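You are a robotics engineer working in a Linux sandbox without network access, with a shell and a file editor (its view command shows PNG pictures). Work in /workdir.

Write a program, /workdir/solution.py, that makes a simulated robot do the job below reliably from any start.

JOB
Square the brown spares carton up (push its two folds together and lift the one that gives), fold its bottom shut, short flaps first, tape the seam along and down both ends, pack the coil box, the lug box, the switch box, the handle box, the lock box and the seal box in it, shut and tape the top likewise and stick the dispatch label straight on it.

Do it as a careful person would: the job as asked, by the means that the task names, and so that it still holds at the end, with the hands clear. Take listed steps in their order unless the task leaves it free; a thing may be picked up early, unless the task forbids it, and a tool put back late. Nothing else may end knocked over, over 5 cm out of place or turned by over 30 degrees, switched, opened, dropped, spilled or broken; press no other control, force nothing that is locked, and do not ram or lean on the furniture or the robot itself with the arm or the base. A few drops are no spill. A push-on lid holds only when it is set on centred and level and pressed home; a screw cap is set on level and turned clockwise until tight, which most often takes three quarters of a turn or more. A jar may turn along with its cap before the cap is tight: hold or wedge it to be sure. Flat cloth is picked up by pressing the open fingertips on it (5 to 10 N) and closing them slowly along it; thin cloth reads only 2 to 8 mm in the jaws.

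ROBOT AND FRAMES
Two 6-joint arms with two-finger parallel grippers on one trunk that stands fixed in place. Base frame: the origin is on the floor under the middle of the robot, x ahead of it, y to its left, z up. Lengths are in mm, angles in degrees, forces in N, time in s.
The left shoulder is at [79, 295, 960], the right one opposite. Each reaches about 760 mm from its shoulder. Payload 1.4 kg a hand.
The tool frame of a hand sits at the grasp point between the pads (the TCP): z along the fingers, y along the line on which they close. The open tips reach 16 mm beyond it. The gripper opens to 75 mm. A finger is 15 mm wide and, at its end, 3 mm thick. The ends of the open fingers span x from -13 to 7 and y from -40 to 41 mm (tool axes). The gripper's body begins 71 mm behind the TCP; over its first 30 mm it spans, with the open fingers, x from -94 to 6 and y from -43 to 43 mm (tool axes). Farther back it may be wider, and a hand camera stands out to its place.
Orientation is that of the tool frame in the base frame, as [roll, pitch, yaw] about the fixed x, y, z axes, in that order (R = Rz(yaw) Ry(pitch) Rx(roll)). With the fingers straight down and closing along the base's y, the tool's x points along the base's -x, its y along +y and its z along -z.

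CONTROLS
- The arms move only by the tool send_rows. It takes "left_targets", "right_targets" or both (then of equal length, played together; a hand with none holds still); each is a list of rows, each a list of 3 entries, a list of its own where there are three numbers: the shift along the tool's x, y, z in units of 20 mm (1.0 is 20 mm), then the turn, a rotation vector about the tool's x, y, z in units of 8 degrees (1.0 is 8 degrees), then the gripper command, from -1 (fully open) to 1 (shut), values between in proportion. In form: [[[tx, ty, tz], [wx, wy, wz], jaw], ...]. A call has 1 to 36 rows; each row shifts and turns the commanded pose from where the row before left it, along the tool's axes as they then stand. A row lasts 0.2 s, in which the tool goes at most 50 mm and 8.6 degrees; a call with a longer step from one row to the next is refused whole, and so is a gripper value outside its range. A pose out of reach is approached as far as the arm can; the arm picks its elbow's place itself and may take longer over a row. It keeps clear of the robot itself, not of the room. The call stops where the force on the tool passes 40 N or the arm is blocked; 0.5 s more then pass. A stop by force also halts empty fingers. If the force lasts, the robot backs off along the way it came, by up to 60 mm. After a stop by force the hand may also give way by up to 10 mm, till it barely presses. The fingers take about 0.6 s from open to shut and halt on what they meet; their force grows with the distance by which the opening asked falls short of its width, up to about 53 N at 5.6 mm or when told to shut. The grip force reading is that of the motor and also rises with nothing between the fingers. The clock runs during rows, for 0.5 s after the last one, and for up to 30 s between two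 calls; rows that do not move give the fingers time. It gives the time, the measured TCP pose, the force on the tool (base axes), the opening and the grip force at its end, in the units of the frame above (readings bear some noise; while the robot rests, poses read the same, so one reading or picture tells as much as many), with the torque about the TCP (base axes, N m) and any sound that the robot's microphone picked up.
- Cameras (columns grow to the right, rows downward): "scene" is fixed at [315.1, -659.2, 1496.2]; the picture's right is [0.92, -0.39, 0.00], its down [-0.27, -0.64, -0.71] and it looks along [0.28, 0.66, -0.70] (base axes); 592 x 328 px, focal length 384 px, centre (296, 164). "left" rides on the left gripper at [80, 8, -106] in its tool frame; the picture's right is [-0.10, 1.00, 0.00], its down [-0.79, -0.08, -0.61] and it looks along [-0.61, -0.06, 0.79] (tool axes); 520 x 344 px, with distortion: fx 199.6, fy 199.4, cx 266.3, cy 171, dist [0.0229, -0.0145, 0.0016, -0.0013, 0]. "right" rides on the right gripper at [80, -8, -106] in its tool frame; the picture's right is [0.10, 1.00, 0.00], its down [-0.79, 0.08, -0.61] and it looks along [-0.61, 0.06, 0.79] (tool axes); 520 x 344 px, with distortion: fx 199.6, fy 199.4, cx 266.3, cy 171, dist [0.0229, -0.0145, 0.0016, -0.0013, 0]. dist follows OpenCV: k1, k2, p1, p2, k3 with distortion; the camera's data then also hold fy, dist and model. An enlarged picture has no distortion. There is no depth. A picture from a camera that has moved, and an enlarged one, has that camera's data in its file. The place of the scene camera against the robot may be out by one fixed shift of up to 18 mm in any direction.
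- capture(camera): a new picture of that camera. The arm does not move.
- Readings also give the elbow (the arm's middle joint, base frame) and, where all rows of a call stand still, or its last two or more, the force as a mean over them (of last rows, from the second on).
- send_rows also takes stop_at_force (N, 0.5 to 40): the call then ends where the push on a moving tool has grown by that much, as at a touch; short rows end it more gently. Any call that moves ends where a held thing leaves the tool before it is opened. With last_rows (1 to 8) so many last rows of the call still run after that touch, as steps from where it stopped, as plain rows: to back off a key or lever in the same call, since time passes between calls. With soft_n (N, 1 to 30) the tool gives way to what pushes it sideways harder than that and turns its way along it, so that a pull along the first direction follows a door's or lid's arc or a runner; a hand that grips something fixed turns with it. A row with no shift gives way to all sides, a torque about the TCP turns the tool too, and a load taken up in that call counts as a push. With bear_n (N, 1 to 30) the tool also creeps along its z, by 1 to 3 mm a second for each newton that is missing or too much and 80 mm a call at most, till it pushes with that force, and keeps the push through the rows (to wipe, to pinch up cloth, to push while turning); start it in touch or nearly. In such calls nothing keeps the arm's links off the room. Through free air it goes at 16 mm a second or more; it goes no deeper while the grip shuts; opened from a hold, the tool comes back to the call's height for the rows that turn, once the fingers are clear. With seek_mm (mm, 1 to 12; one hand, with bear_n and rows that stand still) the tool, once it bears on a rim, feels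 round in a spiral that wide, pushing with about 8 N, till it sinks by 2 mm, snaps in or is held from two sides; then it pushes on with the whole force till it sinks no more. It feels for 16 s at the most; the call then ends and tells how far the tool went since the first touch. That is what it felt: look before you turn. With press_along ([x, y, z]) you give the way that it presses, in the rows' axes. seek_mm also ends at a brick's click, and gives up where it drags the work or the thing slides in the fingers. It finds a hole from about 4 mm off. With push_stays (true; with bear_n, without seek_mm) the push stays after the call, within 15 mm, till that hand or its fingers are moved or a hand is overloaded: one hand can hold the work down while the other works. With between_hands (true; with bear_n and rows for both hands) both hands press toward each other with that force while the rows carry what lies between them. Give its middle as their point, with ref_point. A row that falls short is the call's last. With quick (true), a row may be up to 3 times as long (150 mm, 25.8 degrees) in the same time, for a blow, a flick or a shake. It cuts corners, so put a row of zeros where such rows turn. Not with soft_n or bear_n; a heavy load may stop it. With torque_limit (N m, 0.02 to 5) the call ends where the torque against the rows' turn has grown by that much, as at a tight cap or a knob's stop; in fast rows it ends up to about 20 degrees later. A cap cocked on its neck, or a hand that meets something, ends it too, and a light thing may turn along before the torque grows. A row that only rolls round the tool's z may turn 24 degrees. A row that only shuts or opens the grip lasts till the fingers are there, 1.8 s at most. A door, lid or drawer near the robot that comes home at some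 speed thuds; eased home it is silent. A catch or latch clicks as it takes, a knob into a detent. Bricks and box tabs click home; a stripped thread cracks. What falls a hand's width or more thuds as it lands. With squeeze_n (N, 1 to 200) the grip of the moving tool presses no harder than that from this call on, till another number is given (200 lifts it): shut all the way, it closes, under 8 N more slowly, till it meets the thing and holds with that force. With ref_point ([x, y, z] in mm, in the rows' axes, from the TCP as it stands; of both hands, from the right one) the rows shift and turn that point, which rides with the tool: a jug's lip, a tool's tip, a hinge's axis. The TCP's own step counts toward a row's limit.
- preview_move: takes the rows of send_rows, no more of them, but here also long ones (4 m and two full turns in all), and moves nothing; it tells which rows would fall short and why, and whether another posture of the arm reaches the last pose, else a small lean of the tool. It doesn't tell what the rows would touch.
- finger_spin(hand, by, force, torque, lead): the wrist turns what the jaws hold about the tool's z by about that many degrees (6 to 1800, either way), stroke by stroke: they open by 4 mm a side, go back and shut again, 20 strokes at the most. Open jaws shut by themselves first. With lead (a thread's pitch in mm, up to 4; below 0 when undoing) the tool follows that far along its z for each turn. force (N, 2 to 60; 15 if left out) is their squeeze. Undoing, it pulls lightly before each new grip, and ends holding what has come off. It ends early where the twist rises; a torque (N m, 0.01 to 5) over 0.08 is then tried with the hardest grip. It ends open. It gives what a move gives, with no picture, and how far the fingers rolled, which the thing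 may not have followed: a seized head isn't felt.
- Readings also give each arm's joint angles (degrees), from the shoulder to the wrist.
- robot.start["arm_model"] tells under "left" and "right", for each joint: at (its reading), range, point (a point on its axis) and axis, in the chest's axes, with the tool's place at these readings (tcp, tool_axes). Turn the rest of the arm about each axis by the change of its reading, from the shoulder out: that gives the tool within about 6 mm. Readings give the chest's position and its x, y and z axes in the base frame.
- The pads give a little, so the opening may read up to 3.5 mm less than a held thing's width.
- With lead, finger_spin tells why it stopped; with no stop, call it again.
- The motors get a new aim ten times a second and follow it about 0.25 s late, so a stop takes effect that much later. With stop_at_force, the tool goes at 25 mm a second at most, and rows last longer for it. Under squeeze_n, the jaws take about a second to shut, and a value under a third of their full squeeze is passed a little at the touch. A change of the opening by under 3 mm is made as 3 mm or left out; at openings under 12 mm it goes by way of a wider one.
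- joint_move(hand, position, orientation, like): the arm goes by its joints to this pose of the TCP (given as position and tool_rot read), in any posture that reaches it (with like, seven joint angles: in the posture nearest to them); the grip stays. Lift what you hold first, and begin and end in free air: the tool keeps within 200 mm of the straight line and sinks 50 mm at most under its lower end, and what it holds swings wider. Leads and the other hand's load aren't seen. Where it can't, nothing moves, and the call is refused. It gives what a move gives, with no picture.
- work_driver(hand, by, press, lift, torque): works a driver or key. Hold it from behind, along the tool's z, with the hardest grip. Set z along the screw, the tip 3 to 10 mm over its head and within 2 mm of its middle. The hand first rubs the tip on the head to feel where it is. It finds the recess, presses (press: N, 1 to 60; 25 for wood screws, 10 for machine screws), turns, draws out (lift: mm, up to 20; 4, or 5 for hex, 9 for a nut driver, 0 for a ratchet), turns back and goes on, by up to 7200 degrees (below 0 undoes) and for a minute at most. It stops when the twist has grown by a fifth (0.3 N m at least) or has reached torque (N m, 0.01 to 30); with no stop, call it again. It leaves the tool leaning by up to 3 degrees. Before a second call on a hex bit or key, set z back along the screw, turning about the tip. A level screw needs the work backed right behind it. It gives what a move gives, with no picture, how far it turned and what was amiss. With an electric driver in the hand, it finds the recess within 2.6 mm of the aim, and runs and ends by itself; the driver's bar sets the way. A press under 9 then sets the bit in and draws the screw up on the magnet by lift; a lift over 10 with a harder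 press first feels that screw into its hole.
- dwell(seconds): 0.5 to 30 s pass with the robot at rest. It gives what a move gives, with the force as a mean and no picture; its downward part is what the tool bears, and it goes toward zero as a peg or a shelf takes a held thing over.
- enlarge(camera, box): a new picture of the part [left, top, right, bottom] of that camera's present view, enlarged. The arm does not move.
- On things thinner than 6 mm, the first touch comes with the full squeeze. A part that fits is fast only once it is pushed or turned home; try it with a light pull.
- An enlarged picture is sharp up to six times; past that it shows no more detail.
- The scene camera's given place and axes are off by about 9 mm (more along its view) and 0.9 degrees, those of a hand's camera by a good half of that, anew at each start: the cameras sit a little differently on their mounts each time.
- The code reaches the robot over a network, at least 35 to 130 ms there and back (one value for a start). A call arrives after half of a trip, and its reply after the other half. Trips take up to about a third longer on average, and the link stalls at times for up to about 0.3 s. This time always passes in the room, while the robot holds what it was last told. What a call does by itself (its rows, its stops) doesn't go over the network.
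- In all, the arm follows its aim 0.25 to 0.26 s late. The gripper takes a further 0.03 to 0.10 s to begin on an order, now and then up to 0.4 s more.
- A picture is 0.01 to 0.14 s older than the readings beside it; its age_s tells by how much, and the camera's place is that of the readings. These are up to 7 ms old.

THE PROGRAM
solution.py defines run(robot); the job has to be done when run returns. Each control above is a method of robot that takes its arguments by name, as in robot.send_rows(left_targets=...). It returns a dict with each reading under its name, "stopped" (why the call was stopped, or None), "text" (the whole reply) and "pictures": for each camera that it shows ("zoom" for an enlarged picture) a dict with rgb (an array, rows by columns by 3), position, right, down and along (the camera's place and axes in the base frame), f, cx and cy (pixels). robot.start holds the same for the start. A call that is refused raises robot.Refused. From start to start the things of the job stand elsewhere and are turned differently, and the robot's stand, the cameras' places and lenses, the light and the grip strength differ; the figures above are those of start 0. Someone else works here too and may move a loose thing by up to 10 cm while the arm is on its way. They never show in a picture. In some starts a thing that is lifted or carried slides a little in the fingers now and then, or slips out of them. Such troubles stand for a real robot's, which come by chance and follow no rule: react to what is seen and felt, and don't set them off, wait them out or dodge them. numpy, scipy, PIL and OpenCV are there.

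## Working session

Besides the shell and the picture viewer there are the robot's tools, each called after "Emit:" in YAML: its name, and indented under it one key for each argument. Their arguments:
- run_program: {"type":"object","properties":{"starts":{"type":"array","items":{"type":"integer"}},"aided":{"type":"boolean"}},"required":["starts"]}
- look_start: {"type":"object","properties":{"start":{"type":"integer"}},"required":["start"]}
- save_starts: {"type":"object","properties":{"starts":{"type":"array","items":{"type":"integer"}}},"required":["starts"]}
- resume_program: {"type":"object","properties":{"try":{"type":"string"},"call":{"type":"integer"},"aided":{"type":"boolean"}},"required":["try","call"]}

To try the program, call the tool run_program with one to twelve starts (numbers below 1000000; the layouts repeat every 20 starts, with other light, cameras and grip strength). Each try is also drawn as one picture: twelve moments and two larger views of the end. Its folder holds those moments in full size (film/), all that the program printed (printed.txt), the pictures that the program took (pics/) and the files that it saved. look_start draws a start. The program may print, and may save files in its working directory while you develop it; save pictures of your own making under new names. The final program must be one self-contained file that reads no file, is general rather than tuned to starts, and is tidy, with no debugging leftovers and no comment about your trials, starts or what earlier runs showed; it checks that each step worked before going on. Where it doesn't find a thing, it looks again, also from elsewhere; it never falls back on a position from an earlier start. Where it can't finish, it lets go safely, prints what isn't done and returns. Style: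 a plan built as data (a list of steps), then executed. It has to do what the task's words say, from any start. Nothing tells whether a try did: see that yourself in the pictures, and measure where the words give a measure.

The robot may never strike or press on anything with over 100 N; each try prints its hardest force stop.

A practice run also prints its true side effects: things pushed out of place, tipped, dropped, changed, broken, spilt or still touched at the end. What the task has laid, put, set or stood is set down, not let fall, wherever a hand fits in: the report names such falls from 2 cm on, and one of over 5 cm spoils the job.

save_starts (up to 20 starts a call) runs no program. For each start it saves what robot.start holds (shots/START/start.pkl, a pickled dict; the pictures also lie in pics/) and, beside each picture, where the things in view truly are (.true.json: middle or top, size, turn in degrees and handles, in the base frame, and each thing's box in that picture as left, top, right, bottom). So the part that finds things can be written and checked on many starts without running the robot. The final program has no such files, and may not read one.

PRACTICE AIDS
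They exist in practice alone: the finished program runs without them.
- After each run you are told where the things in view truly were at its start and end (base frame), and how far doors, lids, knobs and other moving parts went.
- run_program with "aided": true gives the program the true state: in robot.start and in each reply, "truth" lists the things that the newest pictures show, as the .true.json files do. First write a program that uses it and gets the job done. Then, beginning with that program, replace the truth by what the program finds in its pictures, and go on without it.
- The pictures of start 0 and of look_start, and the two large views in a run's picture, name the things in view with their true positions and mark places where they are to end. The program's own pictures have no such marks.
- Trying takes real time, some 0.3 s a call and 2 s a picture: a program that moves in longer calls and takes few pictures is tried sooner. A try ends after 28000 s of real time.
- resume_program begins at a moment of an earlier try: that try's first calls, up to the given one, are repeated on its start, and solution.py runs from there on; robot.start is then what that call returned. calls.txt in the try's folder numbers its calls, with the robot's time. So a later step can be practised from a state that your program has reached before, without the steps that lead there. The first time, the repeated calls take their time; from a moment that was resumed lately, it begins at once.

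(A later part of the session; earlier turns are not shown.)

```bash
cd /workdir/dev; cat src/20_arm.py src/40_job.py
```

```text
# -------------------------------------------------------------------------------------------------------- arms

JOINT_LOW = vec(-148, -88, 20, -88, -88, -118)
JOINT_HIGH = vec(148, 118, 175, 88, 88, 118)
JOINT_AXES = (Z, Y, Y, Y, -X, Z)
JOINT_SHIFTS = (ZERO, 20 * X, 264 * Z, vec(-60, 0, 245), 74 * Z, ZERO)
STRAIGHT = atan(60, 245)    # the elbow's angle at full stretch
JOINT_GIVE = np.degrees(1 / vec(80, 80, 80, 10, 10, 10))    # degrees that a joint yields for each N m
FLEX = 0.055    # how far the links bend besides, as a share of that
LINK_WEIGHTS = ((1, 132 * Z, 14.4), (2, vec(-30, 0, 122), 9.6), (3, 59 * Z, 4.6), (5, 67 * Z, 9.8))
WRIST_TO_TCP = vec(44, 0, 166.3)
TIP = vec(-3, 0, 16)    # the middle of the fingers' ends, in the tool frame
OPEN = 75.0

# Balls (x, y, z, radius) that cover the links, the gripper's body with its camera, and one finger.
LINK_BALLS = {0: [(0, 0, 30, 55)], 1: [(0, 0, 90, 38), (0, 0, 170, 38), (0, 0, 264, 55)],
              2: [(-55, 0, 20, 46), (-60, 0, 90, 35), (-60, 0, 140, 34), (-60, 0, 190, 35), (-60, 0, 245, 45)],
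              3: [(0, 0, 74, 36), (-52, 0, 74, 29), (-82, 0, 74, 29), (-38, 0, 34, 32)]}
HAND_BALLS = [(-44, 0, -125, 33), (-78, 0, -116, 18), (8, 0, -120, 10), (32, 0, -117, 10), (56, 0, -115, 11),
              (83, 0, -112, 22)] + [(x, y, -86, 19) for x in (-10, -44, -78) for y in (-27, 0, 27)]
FINGER_BALLS = [(2, 1, 11, 5), (-9, 1, 11, 5), (-2, 2, -4, 8), (-15, 2, -8, 8), (-3, 1, -26, 9), (-25, 1, -27, 9),
                (-3, 2, -48, 10), (-40, 2, -44, 10), (-5, 6, -64, 12), (-60, 4, -57, 11), (-82, 6, -65, 12)]
FINGER_ENDS, LINKS = 12, 13    # so many of an arm's first balls cover the ends of its fingers, and of its last its links


def placed(frame, balls):
    """Local balls as they lie in a frame, or in each of an array of frames."""
    balls = np.asarray(balls, float)
    centres = frame.p[..., None, :] + balls[:, :3] @ np.swapaxes(frame.R, -1, -2)
    return np.concatenate([centres, np.broadcast_to(balls[:, 3:], centres.shape[:-1] + (1,))], axis=-1)


class Aim(NamedTuple):
    """Where a tool is truly to be, and the force and torque that it is to exert there."""
    pose: Pose
    force: np.ndarray = ZERO
    torque: np.ndarray = ZERO

    @staticmethod
    def at(point, R, force=ZERO, part=TIP):
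        """The aim that brings a part of the tool, by default its tip, to a point and pushes with it."""
        lever = R @ part
        return Aim(Pose(point - lever, R), force, np.cross(lever, force) / 1000)

    @staticmethod
    def against(point, R, direction, force=0.0, drag=ZERO):
        """The aim that touches a point with the edge of the tip that leads in a direction, and pushes that way."""
        return Aim.at(point, R, force * direction + drag, TIP + vec(9, 3, 0) * np.clip(direction @ R / 0.15, -1, 1))

    def relaxed(self):
        return Aim(self.pose)

    def shifted(self, shift):
        return self._replace(pose=self.pose.shifted(shift))

    def towards(self, other, share):
        return Aim(self.pose.towards(other.pose, share), self.force + (other.force - self.force) * share,
                   self.torque + (other.torque - self.torque) * share)


class Load(NamedTuple):
    """What a hand carries: balls that cover it, its weight and its centre of mass, in the tool frame."""
    balls: tuple = ()
    weight: float = 0.0
    centre: np.ndarray = ZERO
    box: object = None


class Arm:
    """Kinematics and state of one arm. Joint angles are the links' true ones unless they are called `motor`."""

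    def __init__(self, name):
        self.name = name
        self.side = 1 if name == 'left' else -1
        self.base = vec(60, 300 * self.side, 960)
        self.offset = np.zeros(6)    # true less motor angles, found by the calibration
        self.flex = FLEX
        self.shift = ZERO            # true less given place of the base
        self.mount = Pose()          # the camera in the tool frame
        self.trim = np.zeros(6)      # added to the command to make up for friction
        self.load = Load()
        self.gap = OPEN
        self.aim = self.command = self.reading = None

    def frames(self, q):
        frame, frames = Pose(self.base + self.shift), []
        for joint in range(6):
            frame = frame @ Pose(JOINT_SHIFTS[joint], spin(JOINT_AXES[joint], q[..., joint]))
            frames.append(frame)
        return frames

    def tool(self, q):
        return self.frames(q)[-1] @ Pose(WRIST_TO_TCP)

    def solve(self, pose):
        """Joint angles for a pose; out of reach, the elbow comes out beyond its range."""
        wrist = pose(-WRIST_TO_TCP) - self.base - self.shift
        yaw = atan(wrist[..., 1], wrist[..., 0])
        ahead, across = np.moveaxis(spin(Z, yaw)[..., :2], -1, 0)
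        x, z = pose.R[..., 0], pose.R[..., 2]
        pitch = wrap(atan(dot(z, ahead), z[..., 2]) - 150) + 150
        out, up = dot(wrist, ahead) - 20 - 74 * sin(pitch), wrist[..., 2] - 74 * cos(pitch)
        fore = norm(JOINT_SHIFTS[3])
        bend = np.degrees(np.arccos(np.clip((out ** 2 + up ** 2 - 264 ** 2 - fore ** 2) / (2 * 264 * fore), -1, 1)))
        shoulder = atan(out, up) - atan(fore * sin(bend), 264 + fore * cos(bend))
        elbow = bend + STRAIGHT
        level = ahead * cos(pitch)[..., None] - Z * sin(pitch)[..., None]
        return np.stack([yaw, shoulder, elbow, pitch - shoulder - elbow,
                         np.degrees(np.arcsin(np.clip(dot(z, across), -1, 1))),
                         atan(dot(x, np.cross(z, level)), dot(x, level))], axis=-1)

    @staticmethod
    def margin(q):
        """How far the joints are from the ends of their ranges; a nearly straight elbow counts by the reach left."""
        reach_left = 516 * (cos(3.1) - cos((q[..., 2] - STRAIGHT) / 2))
        return np.minimum(np.minimum(q - JOINT_LOW, JOINT_HIGH - q).min(axis=-1), 1.5 + 0.6 * reach_left)

    def shifted_in_reach(self, aim, shift):
        trials = (aim.shifted(share * shift) for share in (1, 0.6, 0.3))
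        return next((trial for trial in trials if self.margin(self.solve(trial.pose)) > -2), aim)

    def balls(self, q, gap=None, load=None):
        """Balls that cover the arm, its hand and its load."""
        gap = self.gap if gap is None else gap
        frames = self.frames(q)
        hand = [(x, side * (y + gap / 2), z, r) for x, y, z, r in FINGER_BALLS for side in (-1, 1)]
        hand += HAND_BALLS + list((load or self.load).balls)
        links = [placed(frames[link], balls) for link, balls in LINK_BALLS.items()]
        return np.concatenate([placed(frames[-1] @ Pose(WRIST_TO_TCP), hand)] + links, axis=-2)

    @staticmethod
    def elbow_room(balls):
        """How far the hand and its load are from the same arm's shoulder and upper arm."""
        return separation(balls[..., :-LINKS, :], balls[..., -LINKS:4 - LINKS, :])

    def efforts(self, q, force=ZERO, torque=ZERO):
        """The joint torques that bear the arm itself, and those that bear its load and exert a wrench."""
        frames = self.frames(q)
        tool = frames[-1] @ Pose(WRIST_TO_TCP)
        axes = np.array([frame.R @ axis for frame, axis in zip(frames, JOINT_AXES)])
        origins = np.array([frame.p for frame in frames])

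        def torques(point, push):
            return dot(axes, np.cross(point - origins, push)) / 1000

        own = sum(torques(frames[link](centre), weight * Z) * (np.arange(6) <= link)
                  for link, centre, weight in LINK_WEIGHTS)
        return own, torques(tool.p, force) + axes @ torque + torques(tool(self.load.centre), self.load.weight * Z)

    def true_joints(self, motor, force=ZERO, torque=ZERO):
        return motor + self.offset - self.flex * JOINT_GIVE * sum(self.efforts(motor, force, torque))

    def command_for(self, aim):
        """The pose to command so that the soft joints come to rest at an aim."""
        q = self.solve(aim.pose)
        own, extra = self.efforts(q, aim.force, aim.torque)
        motor = q - self.offset + JOINT_GIVE * (self.flex * (own + extra) + extra) + self.trim
        if self.margin(q) < -6:
            raise Trouble(f'a place is out of reach of the {self.name} hand')
        return self.tool(np.clip(motor, JOINT_LOW, JOINT_HIGH)).shifted(-self.shift)

    @property
    def motor(self):
        return self.solve(self.reading.shifted(self.shift))

    @property
    def q(self):
        return self.true_joints(self.motor, self.aim.force, self.aim.torque)

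    @property
    def pose(self):
        return self.tool(self.q)

    def is_at(self, aim):
        return (self.aim.pose.distance(aim.pose) < 1).all()


# ------------------------------------------------------------------------------------------------------ motion

ROW_LIMIT = vec(48, 8.3)    # length and angle of one row
ROWS_PER_CALL = 36


class Rig:
    """Moves the two arms."""

    def __init__(self, robot):
        self.robot = robot
        self.left, self.right = self.arms = Arm('left'), Arm('right')
        self.reply = None
        self.sounds = []
        self.note(robot.start)
        for arm in self.arms:
            self.resume(arm)

    def note(self, reply):
        self.reply = reply
        if reply.get('heard'):
            self.sounds.append(str(reply['heard']))
        for arm in self.arms:
            turn = Rotation.from_euler('xyz', reply[f'{arm.name}_tool_rot'], degrees=True)
            arm.reading = Pose(vec(*reply[f'{arm.name}_position']), turn.as_matrix())

    @staticmethod
    def resume(arm):
        """Take up from where the arm is, as the robot does after a stop."""
        arm.command, arm.trim = arm.reading, np.zeros(6)
        arm.aim = Aim(arm.tool(np.clip(arm.true_joints(arm.motor), JOINT_LOW, JOINT_HIGH)))

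    def opening(self, arm):
        return self.reply[f'{arm.name}_finger_gap']

    def send(self, commands, **options):
        """Play equally long lists of commanded poses, one list for each arm that moves."""
        for first in range(0, max(map(len, commands.values())), ROWS_PER_CALL):
            targets = {}
            for arm, poses in commands.items():
                rows = targets[f'{arm.name}_targets'] = []
                for pose in poses[first:first + ROWS_PER_CALL]:
                    step, arm.command = arm.command.inverse() @ pose, pose
                    rows.append([(step.p / 20).tolist(), (to_rotvec(step.R) / 8).tolist(), 1 - 2 * arm.gap / OPEN])
            self.note(self.robot.send_rows(**targets, **options))
            fault = self.reply['stopped'] or next((key for key in self.reply if 'out of reach' in key), None)
            if fault:
                for arm in commands:
                    self.resume(arm)
                raise Trouble(fault)

    def move(self, paths, speed=30, **options):
        """Take each arm straight through its list of aims, in step with the other, at `speed` mm a row."""
        pace = vec(speed, min(speed / 3, 8))
        commands = {arm: [arm.command] for arm in paths}
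        stations = {arm: [arm.aim] + list(path) for arm, path in paths.items()}
        for leg in range(max(map(len, paths.values()))):
            ends = {arm: (aims[min(leg, len(aims) - 1)], aims[min(leg + 1, len(aims) - 1)])
                    for arm, aims in stations.items()}
            rows = max(max(arm.command_for(a).distance(arm.command_for(b)) / pace) for arm, (a, b) in ends.items())
            for share in np.linspace(0, 1, int(rows) + 2)[1:]:
                poses = {arm: arm.command_for(a.towards(b, share)) for arm, (a, b) in ends.items()}
                self.append_rows(commands, poses)
        for arm, aims in stations.items():
            arm.aim = aims[-1]
        self.send({arm: poses[1:] for arm, poses in commands.items()}, **options)

    @staticmethod
    def append_rows(commands, poses):
        """Extend the commands to the given poses in as many rows as the row limit calls for."""
        rows = int(max((commands[arm][-1].distance(pose) / ROW_LIMIT).max() for arm, pose in poses.items())) + 1
        for arm, pose in poses.items():
            last = commands[arm][-1]
            commands[arm] += [last.towards(pose, row / rows) for row in range(1, rows + 1)]

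    def track(self, paths, speed, part=TIP, normal=ZERO, squeezing=False):
        """Move in contact, making up at each aim for the last one's error; gives the shifts that this took.

        What the arms yield along the normal of a surface, or to a thing squeezed between them, is left as it is.
        """
        shifts = np.zeros((len(paths), 3))
        for aims in zip(*paths.values()):
            self.move({arm: [arm.shifted_in_reach(aim, shift)] for arm, aim, shift in zip(paths, aims, shifts)}, speed)
            wanted = np.array([aim.pose(part) for aim in aims])
            errors = wanted - [arm.pose(part) for arm in paths]
            if norm(errors).max() > 45:
                raise Trouble('something holds a hand back')
            normal = unit(wanted[0] - wanted[1]) if squeezing else normal
            yielded = (errors - squeezing * errors.mean(axis=0)) @ normal
            shifts = np.clip(shifts + 0.7 * (errors - np.outer(yielded, normal)), -20, 20)
        return shifts

    def settle(self, *arms):
        """In free air, make up for what friction has left between the hands and their aims."""
        for _ in range(3):
            off = [arm for arm in arms if (arm.pose.distance(arm.aim.pose) > (1.5, 1.0)).any()]
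            if not off:
                return
            for arm in off:
                arm.trim = np.clip(arm.trim + 0.8 * (arm.solve(arm.aim.pose) - arm.q), -2, 2)
            self.move({arm: [arm.aim] for arm in off})

    def grip(self, arm, gap, squeeze=200):
        """Open or shut the jaws; gives the opening that they reach."""
        arm.gap = float(gap)
        self.send({arm: [arm.command] * 3}, squeeze_n=squeeze)
        return self.opening(arm)

    def wait(self, seconds):
        self.note(self.robot.dwell(seconds=seconds))

    def other(self, arm):
        return self.right if arm is self.left else self.left

    def route(self, arm, goal, blocks):
        """Joint angles that lead to a goal clear of the blocks and of the other arm."""
        start, other = arm.solve(arm.aim.pose), self.other(arm).balls(self.other(arm).q)

        def room(q):
            balls = arm.balls(q)
            outreach = dot(arm.frames(q)[-1].p - arm.base, spin(Z, q[..., 0])[..., 0]) - 20
            return np.min([clearance(balls, blocks), separation(balls, other) - 25, arm.elbow_room(balls), outreach], axis=0)

        def sampled(corners):
            return np.concatenate([np.linspace(a, b, int(abs(b - a).max() / 3) + 2)[1:]
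                                   for a, b in zip(corners, corners[1:])])

        def raised(q, share):
            return q + share * (vec(q[0], -25, 95, 60, 0, q[5]) - q)

        shares = sorted(itertools.product((0, 0.2, 0.45, 0.7, 1), repeat=2), key=sum)
        detours = [[raised(start, a), raised(goal, b)] for a, b in shares]
        scatter = np.random.default_rng(0).normal(0, 25, (60, 6))
        detours += [[np.clip(raised((start + goal) / 2, 0.5) + d, JOINT_LOW + 5, JOINT_HIGH - 5)] for d in scatter]
        at_start, at_goal = room(start), room(goal)
        for wanted in (30, 12, 3):
            for detour in detours:
                path = sampled([start, *detour, goal])
                near_ends = np.minimum(at_start + 0.5 * abs(path - start).max(axis=1),
                                       at_goal + 0.5 * abs(path - goal).max(axis=1))
                if (room(path) >= np.minimum(wanted, near_ends - 4)).all():
                    return path
        raise Trouble(f'no free way for the {arm.name} arm')

    def swing(self, arm, goal, blocks, speed=45):
        """Go through free air to some joint angles."""
        if arm.margin(goal) < -1:
            raise Trouble(f'a place is out of reach of the {arm.name} hand')
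        if abs(goal - arm.solve(arm.aim.pose)).max() < 0.1:
            return
        arm.trim = np.zeros(6)
        commands = {arm: [arm.command]}
        poses = [arm.command_for(Aim(arm.tool(q))) for q in self.route(arm, goal, blocks)]
        for pose, following in zip(poses, poses[1:]):
            if (commands[arm][-1].distance(following) > ROW_LIMIT * speed / 48).any():
                self.append_rows(commands, {arm: pose})
        self.append_rows(commands, {arm: poses[-1]})
        arm.aim = Aim(arm.tool(goal))
        self.send({arm: commands[arm][1:] + poses[-1:]})


# --------------------------------------------------------------------------------------------------- workplace

# Joint angles of the right arm; the left one mirrors them.
SURVEY = np.array([(-25, 10, 90, 80, 0, 0), (-35, 42, 55, 78, 10, 70), (-15, 22, 95, 45, 45, 95),
                   (0, -15, 125, 20, 15, 40), (10, 45, 45, 82, -5, 5), (25, 40, 60, 65, -35, -80),
                   (15, 10, 120, 0, -35, -100), (20, -20, 100, 70, 0, 0)])
ASIDE = vec(-25, -25, 100, 70, 0, 0)
BODY = [Block.between((-300, -420, 0), (170, 420, 890)), Block.between((-300, -70, 0), (15, 70, 2000))]    # trunk and mast
REST = {'gun': vec(-35, -20, 140, -15, 0, 0), 'left': vec(-20, -20, 100, 70, 0, 0), 'right': vec(6, -35, 102, 84, 0, -22)}


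def rests(arm):
    return arm.is_at(Aim(arm.tool(REST[arm.name])))


def mirrored(arm, q):
    return q * vec(-arm.side, 1, 1, 1, -arm.side, -arm.side)


class Way(NamedTuple):
    """One of the ways in which an arm could go through a manoeuvre."""
    arm: Arm
    aims: list
    gap: float = 0.0
    cost: float = 0.0
    note: object = None

    def joints(self):
        return self.arm.solve(Pose(*map(np.array, zip(*(aim.pose for aim in self.aims)))))


class Job:
    """The robot and all that it knows about its workplace."""

    def __init__(self, robot):
        self.rig = Rig(robot)
        self.left, self.right = self.arms = self.rig.arms
        self.cameras = Cameras(self.rig)
        self.edge, self.left_end, self.right_end = 200.0, 2000.0, -2000.0
        self.things = {}     # what stands on the table, by name
        self.packed = {}     # the boxes in the carton, by their places in its frame
        self.stations = {}   # where the carton is worked on
        self.gun_place = self.held_gun = self.held_label = None
        self.rubbed = False
        self.wall_bend = 140 # how far the walls are bent in order to come back square
        self.attempt = 0     # how often the present step has failed

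    @property
    def carton(self):
        return self.things['carton']

    @property
    def carton_weight(self):
        return 1 + 1.1 * len(self.packed)

    def update_carton(self, **changes):
        self.things['carton'] = replace(self.carton, **changes)

    @property
    def table(self):
        return Block.between((self.edge - 10, -2000, 0), (2000, 2000, TABLE if self.things else TABLE + 90))

    def obstacles(self, *but):
        wall = Block.between((0, self.right_end - 200, 0), (2000, self.right_end, 2000))
        return [wall, *BODY] + [block for name, thing in self.things.items() if name not in but for block in thing.blocks()]

    def swing(self, arm, goal):
        """Go through free air to a pose or to joint angles; a resting arm makes way."""
        goal, other = arm.solve(goal) if isinstance(goal, Pose) else goal, self.rig.other(arm)
        blocks = self.obstacles() + [self.table]
        if rests(other) and separation(arm.balls(goal), other.balls(other.q)) < 90:
            self.rig.swing(other, mirrored(other, ASIDE), blocks)
        self.rig.swing(arm, goal, blocks)

    def rest(self, *arms):
        """Take the arms out of the way, to where their cameras overlook the table."""
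        for arm in arms or self.arms:
            self.swing(arm, REST['gun' if arm.load.weight else arm.name])

    def look(self, thing, margin=60, cameras=None):
        """Close-ups of a thing and its surroundings from the scene's camera (None) and the hands'."""
        points, margin = np.concatenate(thing.solids()), vec(margin, margin, 0)
        around = Block.between(points.min(axis=0) - margin, points.max(axis=0) + margin)
        views = [self.cameras.close_up(camera, around) for camera in cameras or (None, *self.arms)]
        if not any(views):
            raise Trouble('no camera faces the work')
        return [view for view in views if view]

    def look_at_load(self, arm, thing):
        """Close-ups of what a hand carries, which is otherwise masked along with the arm."""
        load, arm.load = arm.load, arm.load._replace(balls=())
        try:
            return self.look(thing, 25, (None, self.right))
        finally:
            arm.load = load

    def peer_at(self, point, normal, seed):
        """Take a hand's camera, by a short way, to where it has a clear view of a spot on a surface."""
        choices = []
        for arm, other in itertools.permutations(self.arms):
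            q = np.random.default_rng(seed).uniform(JOINT_LOW + 10, JOINT_HIGH - 10, (300000, 6))
            camera = arm.tool(q) @ arm.mount
            sight = point - camera.p
            local = (sight[:, None] @ camera.R)[:, 0]
            facing = (abs(local[:, :2]) + 65 < local[:, 2:] * (1.25, 0.85)).all(axis=1) & (unit(sight) @ normal < -0.5)
            facing &= abs(norm(sight) - 290) < 130
            balls, others = arm.balls(q[facing]), other.balls(other.q)
            line = np.linspace(camera.p[facing] + 45 * unit(sight[facing]), point, 20, axis=1)
            beam = np.insert(line, 3, np.linspace(8, 45, 20), axis=-1)
            room = np.min([separation(beam, balls), separation(beam, others), separation(balls, others) - 90,
                           arm.elbow_room(balls) - 30, clearance(balls, self.obstacles() + [self.table]) - 30], axis=0)
            choices += [(norm(each - arm.q), arm, each) for each in q[facing][room > 0]]
        _, arm, q = needed(min(choices, key=lambda choice: choice[0], default=None), 'get a clear view')
        self.swing(arm, q)
        return arm

    def rate(self, way, touching=(), scenes=None):
        """How easy a way is, or each of an array of ways, from 0 (at a joint's limit or grazing something) to 1.

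        The fingers may touch the table and the things named in `touching`, but the rest of the arm may not.
        Where these things move, `scenes` gives their blocks for each aim.
        """
        q = way.joints()
        ease = np.minimum((way.arm.margin(q).min(axis=0) - 3) / 10, 1)
        if np.all(ease < 0):
            return ease
        balls = way.arm.balls(q, way.gap)
        body = way.arm.balls(q, way.gap, Load())[..., FINGER_ENDS:, :]
        room = [*clearance(balls, self.obstacles(*touching)) - 3, *clearance(body, [self.table])]
        if scenes is not None:
            room += [clearance(part, blocks) for part, blocks in zip(body, scenes)]
        else:
            room += [clearance(body, self.things[name].blocks()).min(axis=0) for name in touching]
        return np.minimum(ease, np.min(room, axis=0) / 15)

    def merit(self, ways, touching=()):
        """The ease less the cost of the best of some ways."""
        rated = ((self.rate(way, touching), way.cost) for way in ways)
        return max((ease - cost for ease, cost in rated if ease > 0), default=-99)

    def choose(self, ways, touching=(), scenes=None):
        """The best of some ways, while the other arm stays where it is."""
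        best, best_score = None, -np.inf
        for way in sorted(ways, key=lambda way: way.cost):
            if 1 - way.cost <= best_score:
                break
            ease, other = self.rate(way, touching, scenes), self.rig.other(way.arm)
            if ease > 0 and not rests(other):
                ease = min(ease, apart(way.arm.balls(way.joints(), way.gap), other.balls(other.q)))
            if ease > 0 and ease - way.cost > best_score:
                best, best_score = way, ease - way.cost
        return best

    def choose_pair(self, ways, touching=(), scenes=None):
        """The best ways for the left and the right arm to go through together."""
        rated = sorted(((self.rate(way, touching, scenes), way) for way in ways), key=lambda pair: pair[1].cost - pair[0])
        sides = [[(ease, way) for ease, way in rated if way.arm is arm and ease > 0][:30] for arm in self.arms]
        sides = [[(ease, way, way.arm.balls(way.joints(), way.gap)) for ease, way in side] for side in sides]
        best, best_score = None, -np.inf
        for (ease_a, a, balls_a), (ease_b, b, balls_b) in itertools.product(*sides):
            eases = ease_a, ease_b, apart(balls_a, balls_b)
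            score = min(eases) + sum(eases) / 3 - a.cost - b.cost
            if min(eases) > 0 and score > best_score:
                best, best_score = (a, b), score
        return best

    def begin(self, *ways):
        """Go through free air to the ways' first aims."""
        for way in ways:
            if not way.arm.load.balls:
                way.arm.gap = way.gap
            self.swing(way.arm, way.aims[0].pose)
        self.rig.settle(*(way.arm for way in ways))

    def follow(self, ways, first, last=None, speed=12):
        """Go through a part of the ways' aims, given as for a slice."""
        self.rig.move({way.arm: way.aims[first:last] for way in ways}, speed)


def apart(balls, others):
    """How well two arms keep out of each other's way, up to 1."""
    return min((separation(balls, others).min() - 15) / 30, 1)


def needed(found, what):
    if found is None:
        raise Trouble(f'there is no way to {what}')
    return found


def bearing(arm, point):
    """The heading from an arm's base to a point."""
    return atan(point[1] - arm.base[1], point[0] - arm.base[0])


def survey(job):
    """Look around, calibrate arms and cameras, and find everything."""
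    views, job.things = [], {}
    for arm in job.arms:
        arm.gap = 0
        for q in SURVEY + np.random.default_rng(job.attempt).normal(0, 2 * job.attempt, SURVEY.shape):
            job.swing(arm, mirrored(arm, np.clip(q, JOINT_LOW + 5, JOINT_HIGH - 5)))
            views.append(job.cameras.take(arm))
    views.append(job.cameras.take())
    size = np.tile(views[-1].shape[::-1], 2)
    views += [job.cameras.take(box=vec(x, y, x + 0.45, y + 0.45) * size) for x in (0.15, 0.5) for y in (0.1, 0.5)]
    calibration = Calibration(job.cameras, views)
    calibration.refine((0.12, 0.08, 0.05, 0.03, 0.02, 0.012, 0.008, 0.006, 0.005, 0.005))
    job.cameras.find_casts(views)
    if calibration.refine((0.02, 0.012, 0.008, 0.005, 0.005, 0.005), find_flat_carton(views)) > 0.002:
        raise Trouble('the pictures do not agree with each other')
    job.edge, job.left_end, job.right_end = find_table(views)
    feeder, label = find_feeder(views, job.edge)
    job.things = {'carton': find_flat_carton(views), 'card': find_card(views, job.edge), 'gun': find_gun(views),
                  'feeder': feeder, 'label': label}
    job.gun_place = job.things['gun']
    note_boxes(job, views)
    lay_out(job)


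def lay_out(job):
    job.stations = {station: choose_station(job, station) for station in STATIONS}


def all_found(job):
    return all(name in job.things for name in BOXES)
```

```bash
cd /workdir/dev; cat src/90_plan.py; for s in 36 37 41 48; do echo "# $s"; tail -3 ../runs/075_start$s/log.txt | cut -c1-160; done
```

```text
# ---------------------------------------------------------------------------------------------------- the plan

class Step(NamedTuple):
    name: str
    act: Callable
    done: Callable    # looks or feels whether the step has worked
    args: tuple = ()
    at: str = None    # the station where the carton has to be
    tries: int = 4


PLAN = [
    Step('find everything', survey, all_found),
    Step('make room', make_room, room_made),
    Step('slide the flat carton into reach', slide_flat, flat_in_place, tries=6),
    Step('make room there', make_room, room_made),
    Step('push the folds together', open_up, opened),
    Step('square the carton up', overbend, square),
    Step('turn its bottom up', tip_over, bottom_up, at='turning'),
    Step('fold the short bottom flaps', fold_short, short_folded, at='turning'),
    Step('turn the carton for taping its bottom', lift_over, arrived, ('taping',)),
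    Step('fold the long bottom flaps', fold_long, long_folded, at='taping'),
    Step('fetch the tape gun', fetch_gun, has_gun),
    *(Step(f'tape the {name} of the bottom', tape, taped, (name,), 'taping') for name in STRETCHES),
    Step('lay the tape gun down', lay_gun_down, gun_down, tries=7),
    Step('turn the carton back', lift_over, arrived, ('turning',)),
    Step('lay it down', tip_over, top_in_front, at='turning'),
    Step('stand it on its bottom', tip_over, top_up, at='turning', tries=7),
    *(Step(f'pack the {name} box', pack, packed, (name,), 'turning', 6) for name in ('coil', 'lug', 'switch', 'handle')),
    Step('bring the carton between the hands', lift_over, arrived, ('packing',)),
    *(Step(f'pack the {name} box', pack, packed, (name,), 'packing', 6) for name in ('lock', 'seal')),
    Step('fold the short top flaps', fold_short, short_folded, at='packing'),
    Step('turn the carton for taping its top', lift_over, arrived, ('taping',)),
    Step('fold the long top flaps', fold_long, long_folded, at='taping'),
    Step('fetch the tape gun again', fetch_gun, has_gun),
    *(Step(f'tape the {name} of the top', tape, taped, (name,), 'taping') for name in STRETCHES),
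    Step('lay the tape gun down again', lay_gun_down, gun_down, tries=7),
    Step('put it back in its place', return_gun, gun_returned, tries=7),
    Step('take the label', take_label, has_label, at='taping'),
    Step('lay it on the carton', lay_label, labelled),
    Step('rub it down', rub_label, rubbed),
]


def back_off(job):
    """After a fault, let go of what is not being carried and draw the hands back."""
    for arm in job.arms:
        opening = job.rig.opening(arm)
        if opening < 12 and not job.held_label:
            arm.load = Load()
        if not arm.load.balls and opening > arm.gap + 2:
            job.rig.grip(arm, min(opening + 20, OPEN))
    if has_gun(job):
        job.rest(job.right)
    paths = {}
    for arm in job.arms:
        here = Aim(arm.tool(np.clip(arm.q, JOINT_LOW, JOINT_HIGH)))
        away = here.shifted(35 * Z - 35 * here.pose.R[:, 2])
        if here.pose.p[2] < TABLE + 280 and job.rate(Way(arm, [away], arm.gap), job.things, []) > 0:
            paths[arm] = [here, away]
    if paths:
        job.rig.move(paths, 10)


def empty_hands(job):
    """Set down whatever the hands still carry."""
    if has_gun(job):
        lay_gun_down(job)
    job.rest()
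    if job.held_label:
        job.held_label, job.left.load = None, Load()
        job.rig.grip(job.left, OPEN)


def recover(job):
    back_off(job)
    for arm in job.arms:
        if arm.load.box:
            set_box_down(job, arm)


def guarded(job, action, *args):
    """Gives what an action gives; where it fails, tells why and gets the hands clear."""
    for call in [lambda: action(job, *args)] + [lambda: recover(job)] * 3:
        try:
            return call()
        except Exception as trouble:
            print(f'Trouble: {trouble}')
    return None


def carry_out(job, step):
    """Act, after bringing the carton back if it has strayed from the step's station."""
    if step.at and not is_at_station(job, step.at, *((38, 14) if job.attempt < 2 else (12, 4))):
        empty_hands(job)
        lift_over(job, step.at)
        see_carton(job)
    step.act(job, *step.args)


def perform(job, step):
    """Repeat a step until its check passes or its tries are used up."""
    for job.attempt in range(step.tries):
        guarded(job, carry_out, step)
        if guarded(job, step.done, *step.args):
            return True
    return False


def run(robot):
    job = Job(robot)
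    for number, step in enumerate(PLAN):
        if not perform(job, step):
            guarded(job, empty_hands)
            print('Not done: ' + '; '.join(left.name for left in PLAN[number:]))
            return
    print('Done: the carton is packed, taped and labelled.')
# 36
   carton err (0,-2) in: co(10,-26,-2)2/(6,-27)
CHECKPOINT 491  t 888.6
== 20 pack the lug box  #491
# 37
   seen (395,-143,-91) corner 88  (0,0,0,0) | true bt=1 ft=1 lw=87 c(470,-142,792) -90 90
CHECKPOINT 473  t 909.1
== 19 pack the coil box  #473
# 41
   seen (425,-174,-36) corner 89  (90,90,90,90) | true bb=90 fb=90 ft=1 lb=93 lw=90 c(375,-234,866) -35 90
CHECKPOINT 475  t 880.5
== 15 lay the tape gun down  #475
# 48
   carton err (3,-1) in: co(4,-28,-4)1/(0,-30)
CHECKPOINT 461  t 852.1
== 20 pack the lug box  #461
```

```bash
cd /workdir/dev; grep -n "boxes off\|^==\|EXC\|MOVED" ../runs/075_start32/log.txt | cut -c1-170 | head -50; cat src/50_boxes.py
```

```text
1:== 0 find everything  #0
5:== 1 make room  #38
8:== 2 slide the flat carton into reach  #44
11:== 3 make room there  #57
14:== 4 push the folds together  #61
18:== 5 square the carton up  #74
22:== 6 turn its bottom up  #90
25:== 7 fold the short bottom flaps  #107
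29:== 8 turn the carton for taping its bottom  #125
32:== 9 fold the long bottom flaps  #143
36:== 10 fetch the tape gun  #162
39:== 11 tape the right half of the bottom  #199
45:== 12 tape the left half of the bottom  #224
51:== 13 tape the right end of the bottom  #250
58:== 14 tape the left end of the bottom  #276
64:== 15 lay the tape gun down  #299
67:== 16 turn the carton back  #313
70:== 17 lay it down  #330
73:== 18 stand it on its bottom  #349
76:== 19 pack the coil box  #367
80:== 20 pack the lug box  #428
84:== 21 pack the switch box  #488
86:   EXC act Trouble('there is no way to take the switch box') #525 ['pack', 'pick_box', 'needed']
89:   boxes off [('switch', '(-320,-457,0)')]
92:== 21 pack the switch box AGAIN 1 #536
94:   EXC act Trouble('there is no way to take the switch box') #547 ['pack', 'pick_box', 'needed']
97:   boxes off [('switch', '(-317,-454,0)')]
100:== 21 pack the switch box AGAIN 2 #558
102:   EXC act Trouble('there is no way to take the switch box') #569 ['pack', 'pick_box', 'needed']
105:   boxes off [('switch', '(-320,-457,0)')]
108:== 21 pack the switch box AGAIN 3 #580
110:   EXC act Trouble('there is no way to take the switch box') #591 ['pack', 'pick_box', 'needed']
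113:   boxes off [('switch', '(-325,-454,0)')]
116:== 21 pack the switch box AGAIN 4 #602
118:   EXC act Trouble('there is no way to take the switch box') #613 ['pack', 'pick_box', 'needed']
121:   boxes off [('switch', '(-318,-454,0)')]
124:== 21 pack the switch box AGAIN 5 #624
126:   EXC act Trouble('there is no way to take the switch box') #635 ['pack', 'pick_box', 'needed']
129:   boxes off [('switch', '(-327,-457,0)')]
# ------------------------------------------------------------------------------------------------------- boxes

BOX_SQUEEZE = 12


class HeldBox(NamedTuple):
    """A box in the jaws: the way by which it was taken, how it stood, and its foot in the tool frame."""
    name: str
    way: Way
    stood: Cuboid
    foot: Pose


def note_boxes(job, views, names=BOXES):
    """Bring the places of the boxes on the table up to date."""
    cells = np.stack([MAP_X, MAP_Y, np.full_like(MAP_X, TABLE + 20), np.zeros_like(MAP_X)], axis=-1)[:, :, None]
    fixtures = [block for name in ('gun', 'feeder', 'card') if name in job.things for block in job.things[name].blocks()]
    region = (clearance(cells, fixtures) > 15) & (MAP_X > job.edge) & (MAP_X < job.things['card'].x)
    region &= (MAP_Y < job.left_end) & (MAP_Y > job.gun_place.y + 150)
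    for name in names:
        elsewhere = name in job.packed or any(arm.load.box and arm.load.box.name == name for arm in job.arms)
        box = None if elsewhere else find_box(views, name, region, screen=job.carton.hull)
        job.things.pop(name, None)
        if box:
            job.things[name] = box


def grasps(arm, box, leans=(0, 10, 20, 30, 40, 50, 60), tilts=(0, -8, 8, -16, 16)):
    """Ways to come down on a box, best with the first lean; their note is the width that the jaws will meet."""
    for quarter, lean, tilt, play in itertools.product(range(4), leans, tilts, (22, 13)):
        width, heading = box.size[1 - quarter % 2], box.yaw + 90 * quarter
        if width + play <= OPEN:
            R = fingers(heading, lean) @ spin(X, tilt)
            point = box.foot(spin(Z, 90 * quarter) @ (-min(lean, 40) / 5, 0, max(box.size[2] - 12, 16)))
            grasp = Aim.at(point, R, part=TIP - 9 * Z)
            cost = 0.3 * abs(lean - leans[0]) / np.ptp(leans) + abs(tilt) / 25 + 0.3 * (play < 20) + 0.2 * (width > min(box.size[:2]))
            yield Way(arm, [grasp.shifted(50 * Z - 20 * R[:, 2]), grasp], width + play, cost, width)


def every_grasp(job, box):
    return [way for arm in job.arms for way in grasps(arm, box)]


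def locate_box(job, name):
    """Look for a box on the table: where it was, then everywhere, then from other sides."""
    if name in job.things:
        note_boxes(job, job.look(job.things[name], 130), [name])
    for q in SURVEY[[7, 0, 4, 6]]:
        if name in job.things:
            return job.things[name]
        job.rest(job.right)
        job.swing(job.left, mirrored(job.left, q))
        note_boxes(job, [job.cameras.take(camera) for camera in (None, *job.arms)], [name])
    raise Trouble(f'the {name} box is not in view')


def pick_box(job, name, ways_to):
    """Take a box up in the best of the ways that `ways_to` gives; gives the arm that holds it."""
    for _ in range(4):
        planned = job.things[name]
        way = needed(job.choose(ways_to(planned), [name]), f'take the {name} box')
        job.begin(way)
        box = locate_box(job, name)
        box = replace(box, yaw=planned.yaw + wrap(box.yaw - planned.yaw, 180))
        if box.size == planned.size and box.is_near(planned, 12, 10) and way.arm.is_at(way.aims[0]):
            break
    else:
        raise Trouble(f'the {name} box does not stay in place')
    arm, (above, grasp) = way.arm, (Aim(box.foot @ planned.foot.inverse() @ aim.pose) for aim in way.aims)
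    job.rig.move({arm: [above, above.towards(grasp, 0.6)]})
    job.rig.settle(arm)
    job.rig.move({arm: [grasp]}, 12)
    if not -5 < job.rig.grip(arm, 0, BOX_SQUEEZE) - way.note < 9:
        job.rig.grip(arm, way.gap)
        raise Trouble(f'the jaws missed the {name} box')
    tool = arm.pose
    level = Pose(grasp.pose.p, tool.R @ spin(X, atan(tool.R[2, 1], -tool.R[2, 2])))
    held = level.inverse() @ box.foot
    corners = held(np.stack(grid((-0.27, 0.27), (-0.3, 0.3), [0.5]), axis=-1) * box.size)
    arm.load = Load(tuple((*corner, box.size[2] / 2 + 2) for corner in corners), box=HeldBox(name, way, box, held))
    del job.things[name]
    job.rig.move({arm: [above]}, 20)
    return arm


def put_box(job, way, tolerance=np.inf):
    """Set the held box down at the last aim of a way, let go and draw back along it."""
    arm, down = way.arm, way.aims[-1]
    job.begin(way)
    try:
        for aims in filter(None, (way.aims[1:-1], [down.shifted(12 * Z)])):
            job.rig.move({arm: aims}, 18)
            job.rig.settle(arm)
        job.rig.move({arm: [down._replace(force=-1.0 * Z)]}, 8)
        if job.rig.opening(arm) < 15:
            raise Trouble('the box has slipped out of the jaws')
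        if arm.pose.p[2] > down.pose.p[2] + tolerance:
            raise Trouble('the box has met something on its way down')
        job.rig.grip(arm, way.gap)
        arm.load = Load()
    finally:
        higher = [aim for aim in way.aims[:0:-1] if aim.pose.p[2] > arm.aim.pose.p[2]]
        job.rig.move({arm: higher + way.aims[:1]}, 20)


def merits_at(job, name, way, foot, feet):
    """The merit that a way to the box with a given foot would have if the box stood at each of an array of feet."""
    def moved(chosen):
        places = Pose(feet.p[chosen], feet.R[chosen]) @ foot.inverse()
        return way._replace(aims=[Aim(places @ aim.pose) for aim in way.aims])

    ease = np.zeros(len(feet.p))
    reached = way.arm.margin(moved(slice(None)).joints()).min(axis=0) > 6
    ease[reached] = job.rate(moved(reached), [name], [])
    return np.where(ease > 0, ease - way.cost, -99)


def free_places(job, name, box):
    """Feet for a box with room for the fingers around it, and how well each would do for packing it from there."""
    x, y = grid(np.arange(job.edge + 45, job.edge + 330, 25), np.arange(job.left_end - 45, -120, -25))
    balls = np.stack([x, y, np.full_like(x, TABLE + 15), np.full_like(x, norm(vec(*box.size[:2])) / 2)], axis=-1)[:, None]
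    room = clearance(balls, job.obstacles(name))
    spots, yaw = grid(np.flatnonzero(room > 8), np.arange(0, 360, 20))
    feet = Pose(balls[spots, 0, :3] - 15 * Z, spin(Z, yaw))
    onward = np.max([merits_at(job, name, way, box.foot, feet) for way in packing_grasps(job, name, box, [0])], axis=0)
    worth = np.clip(onward, -0.3, 0.8) + np.minimum(room[spots], 28) / 50 - norm(feet.p[:, :2] - (job.edge + 60, 100)) / 400
    unfit = (clearance(balls[spots], work_zone(job)) < 3) | is_remote(job, feet.p + 15 * X)
    return feet, worth - 3 * unfit * job.carton.lying


def set_box_down(job, arm):
    """Set the box that a hand holds on the best place of the table."""
    name, taken, box, held = arm.load.box
    feet, worth = free_places(job, name, box)

    def way_to(place):
        down = Aim(place.foot @ held.inverse())
        return taken._replace(aims=[down.shifted(55 * Z), down])

    merits = worth + merits_at(job, name, way_to(box), box.foot, feet)
    if merits.max(initial=-99) > -50:
        (x, y, _), R = feet.p[merits.argmax()], feet.R[merits.argmax()]
        box = box.moved_to(x, y, atan(R[1, 0], R[0, 0]))
    put_box(job, way_to(box))
    job.things[name] = box
    job.rest(arm)


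def move_box(job, name):
    """Move a box to where it is out of the way and handier for packing."""
    def ways_to(box):
        feet, worth = free_places(job, name, box)
        rated = [(job.merit([way], [name]), way) for way in every_grasp(job, box)]
        best = -50
        for merit, way in sorted(rated, key=lambda pair: -pair[0]):
            if merit + worth.max(initial=-99) > best + 0.3:
                onward = np.max(worth + merits_at(job, name, way._replace(cost=1), box.foot, feet))
                best = max(best, merit + onward)
                yield way._replace(cost=way.cost - onward)

    set_box_down(job, pick_box(job, name, ways_to))


def is_remote(job, points):
    """Whether places are beyond the left hand's reach, so that the standing carton would cut them off."""
    return norm((points - job.left.base)[..., :2]) > 615


def boxes_in_the_way(job):
    def has_to_go(name, box):
        if is_remote(job, box.foot.p) and job.merit(every_grasp(job, box), [name]) > -9:
            return True
        return box.room(work_zone(job)) < 0

    return sorted((name for name in BOXES if has_to_go(name, job.things[name])), key=lambda name: job.things[name].x)


def work_zone(job):
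    """The room that the carton and the left hand need."""
    opening = job.stations['opening']
    shapes = [(slid(job.carton, opening, share), 8) for share in (0.25, 0.5, 0.75)]
    shapes += [(shape, 22) for shape in (opening.bent(130), *job.stations.values())]
    return [Block(shape.hull.pose, shape.hull.half + margin) for shape, margin in shapes]


def make_room(job):
    for _ in BOXES:
        for name in boxes_in_the_way(job)[:1]:
            move_box(job, name)


def room_made(job):
    job.rest()
    note_boxes(job, [job.cameras.take(camera) for camera in (None, *job.arms)])
    for name in BOXES.keys() - job.things.keys():
        locate_box(job, name)
    return not boxes_in_the_way(job)
```

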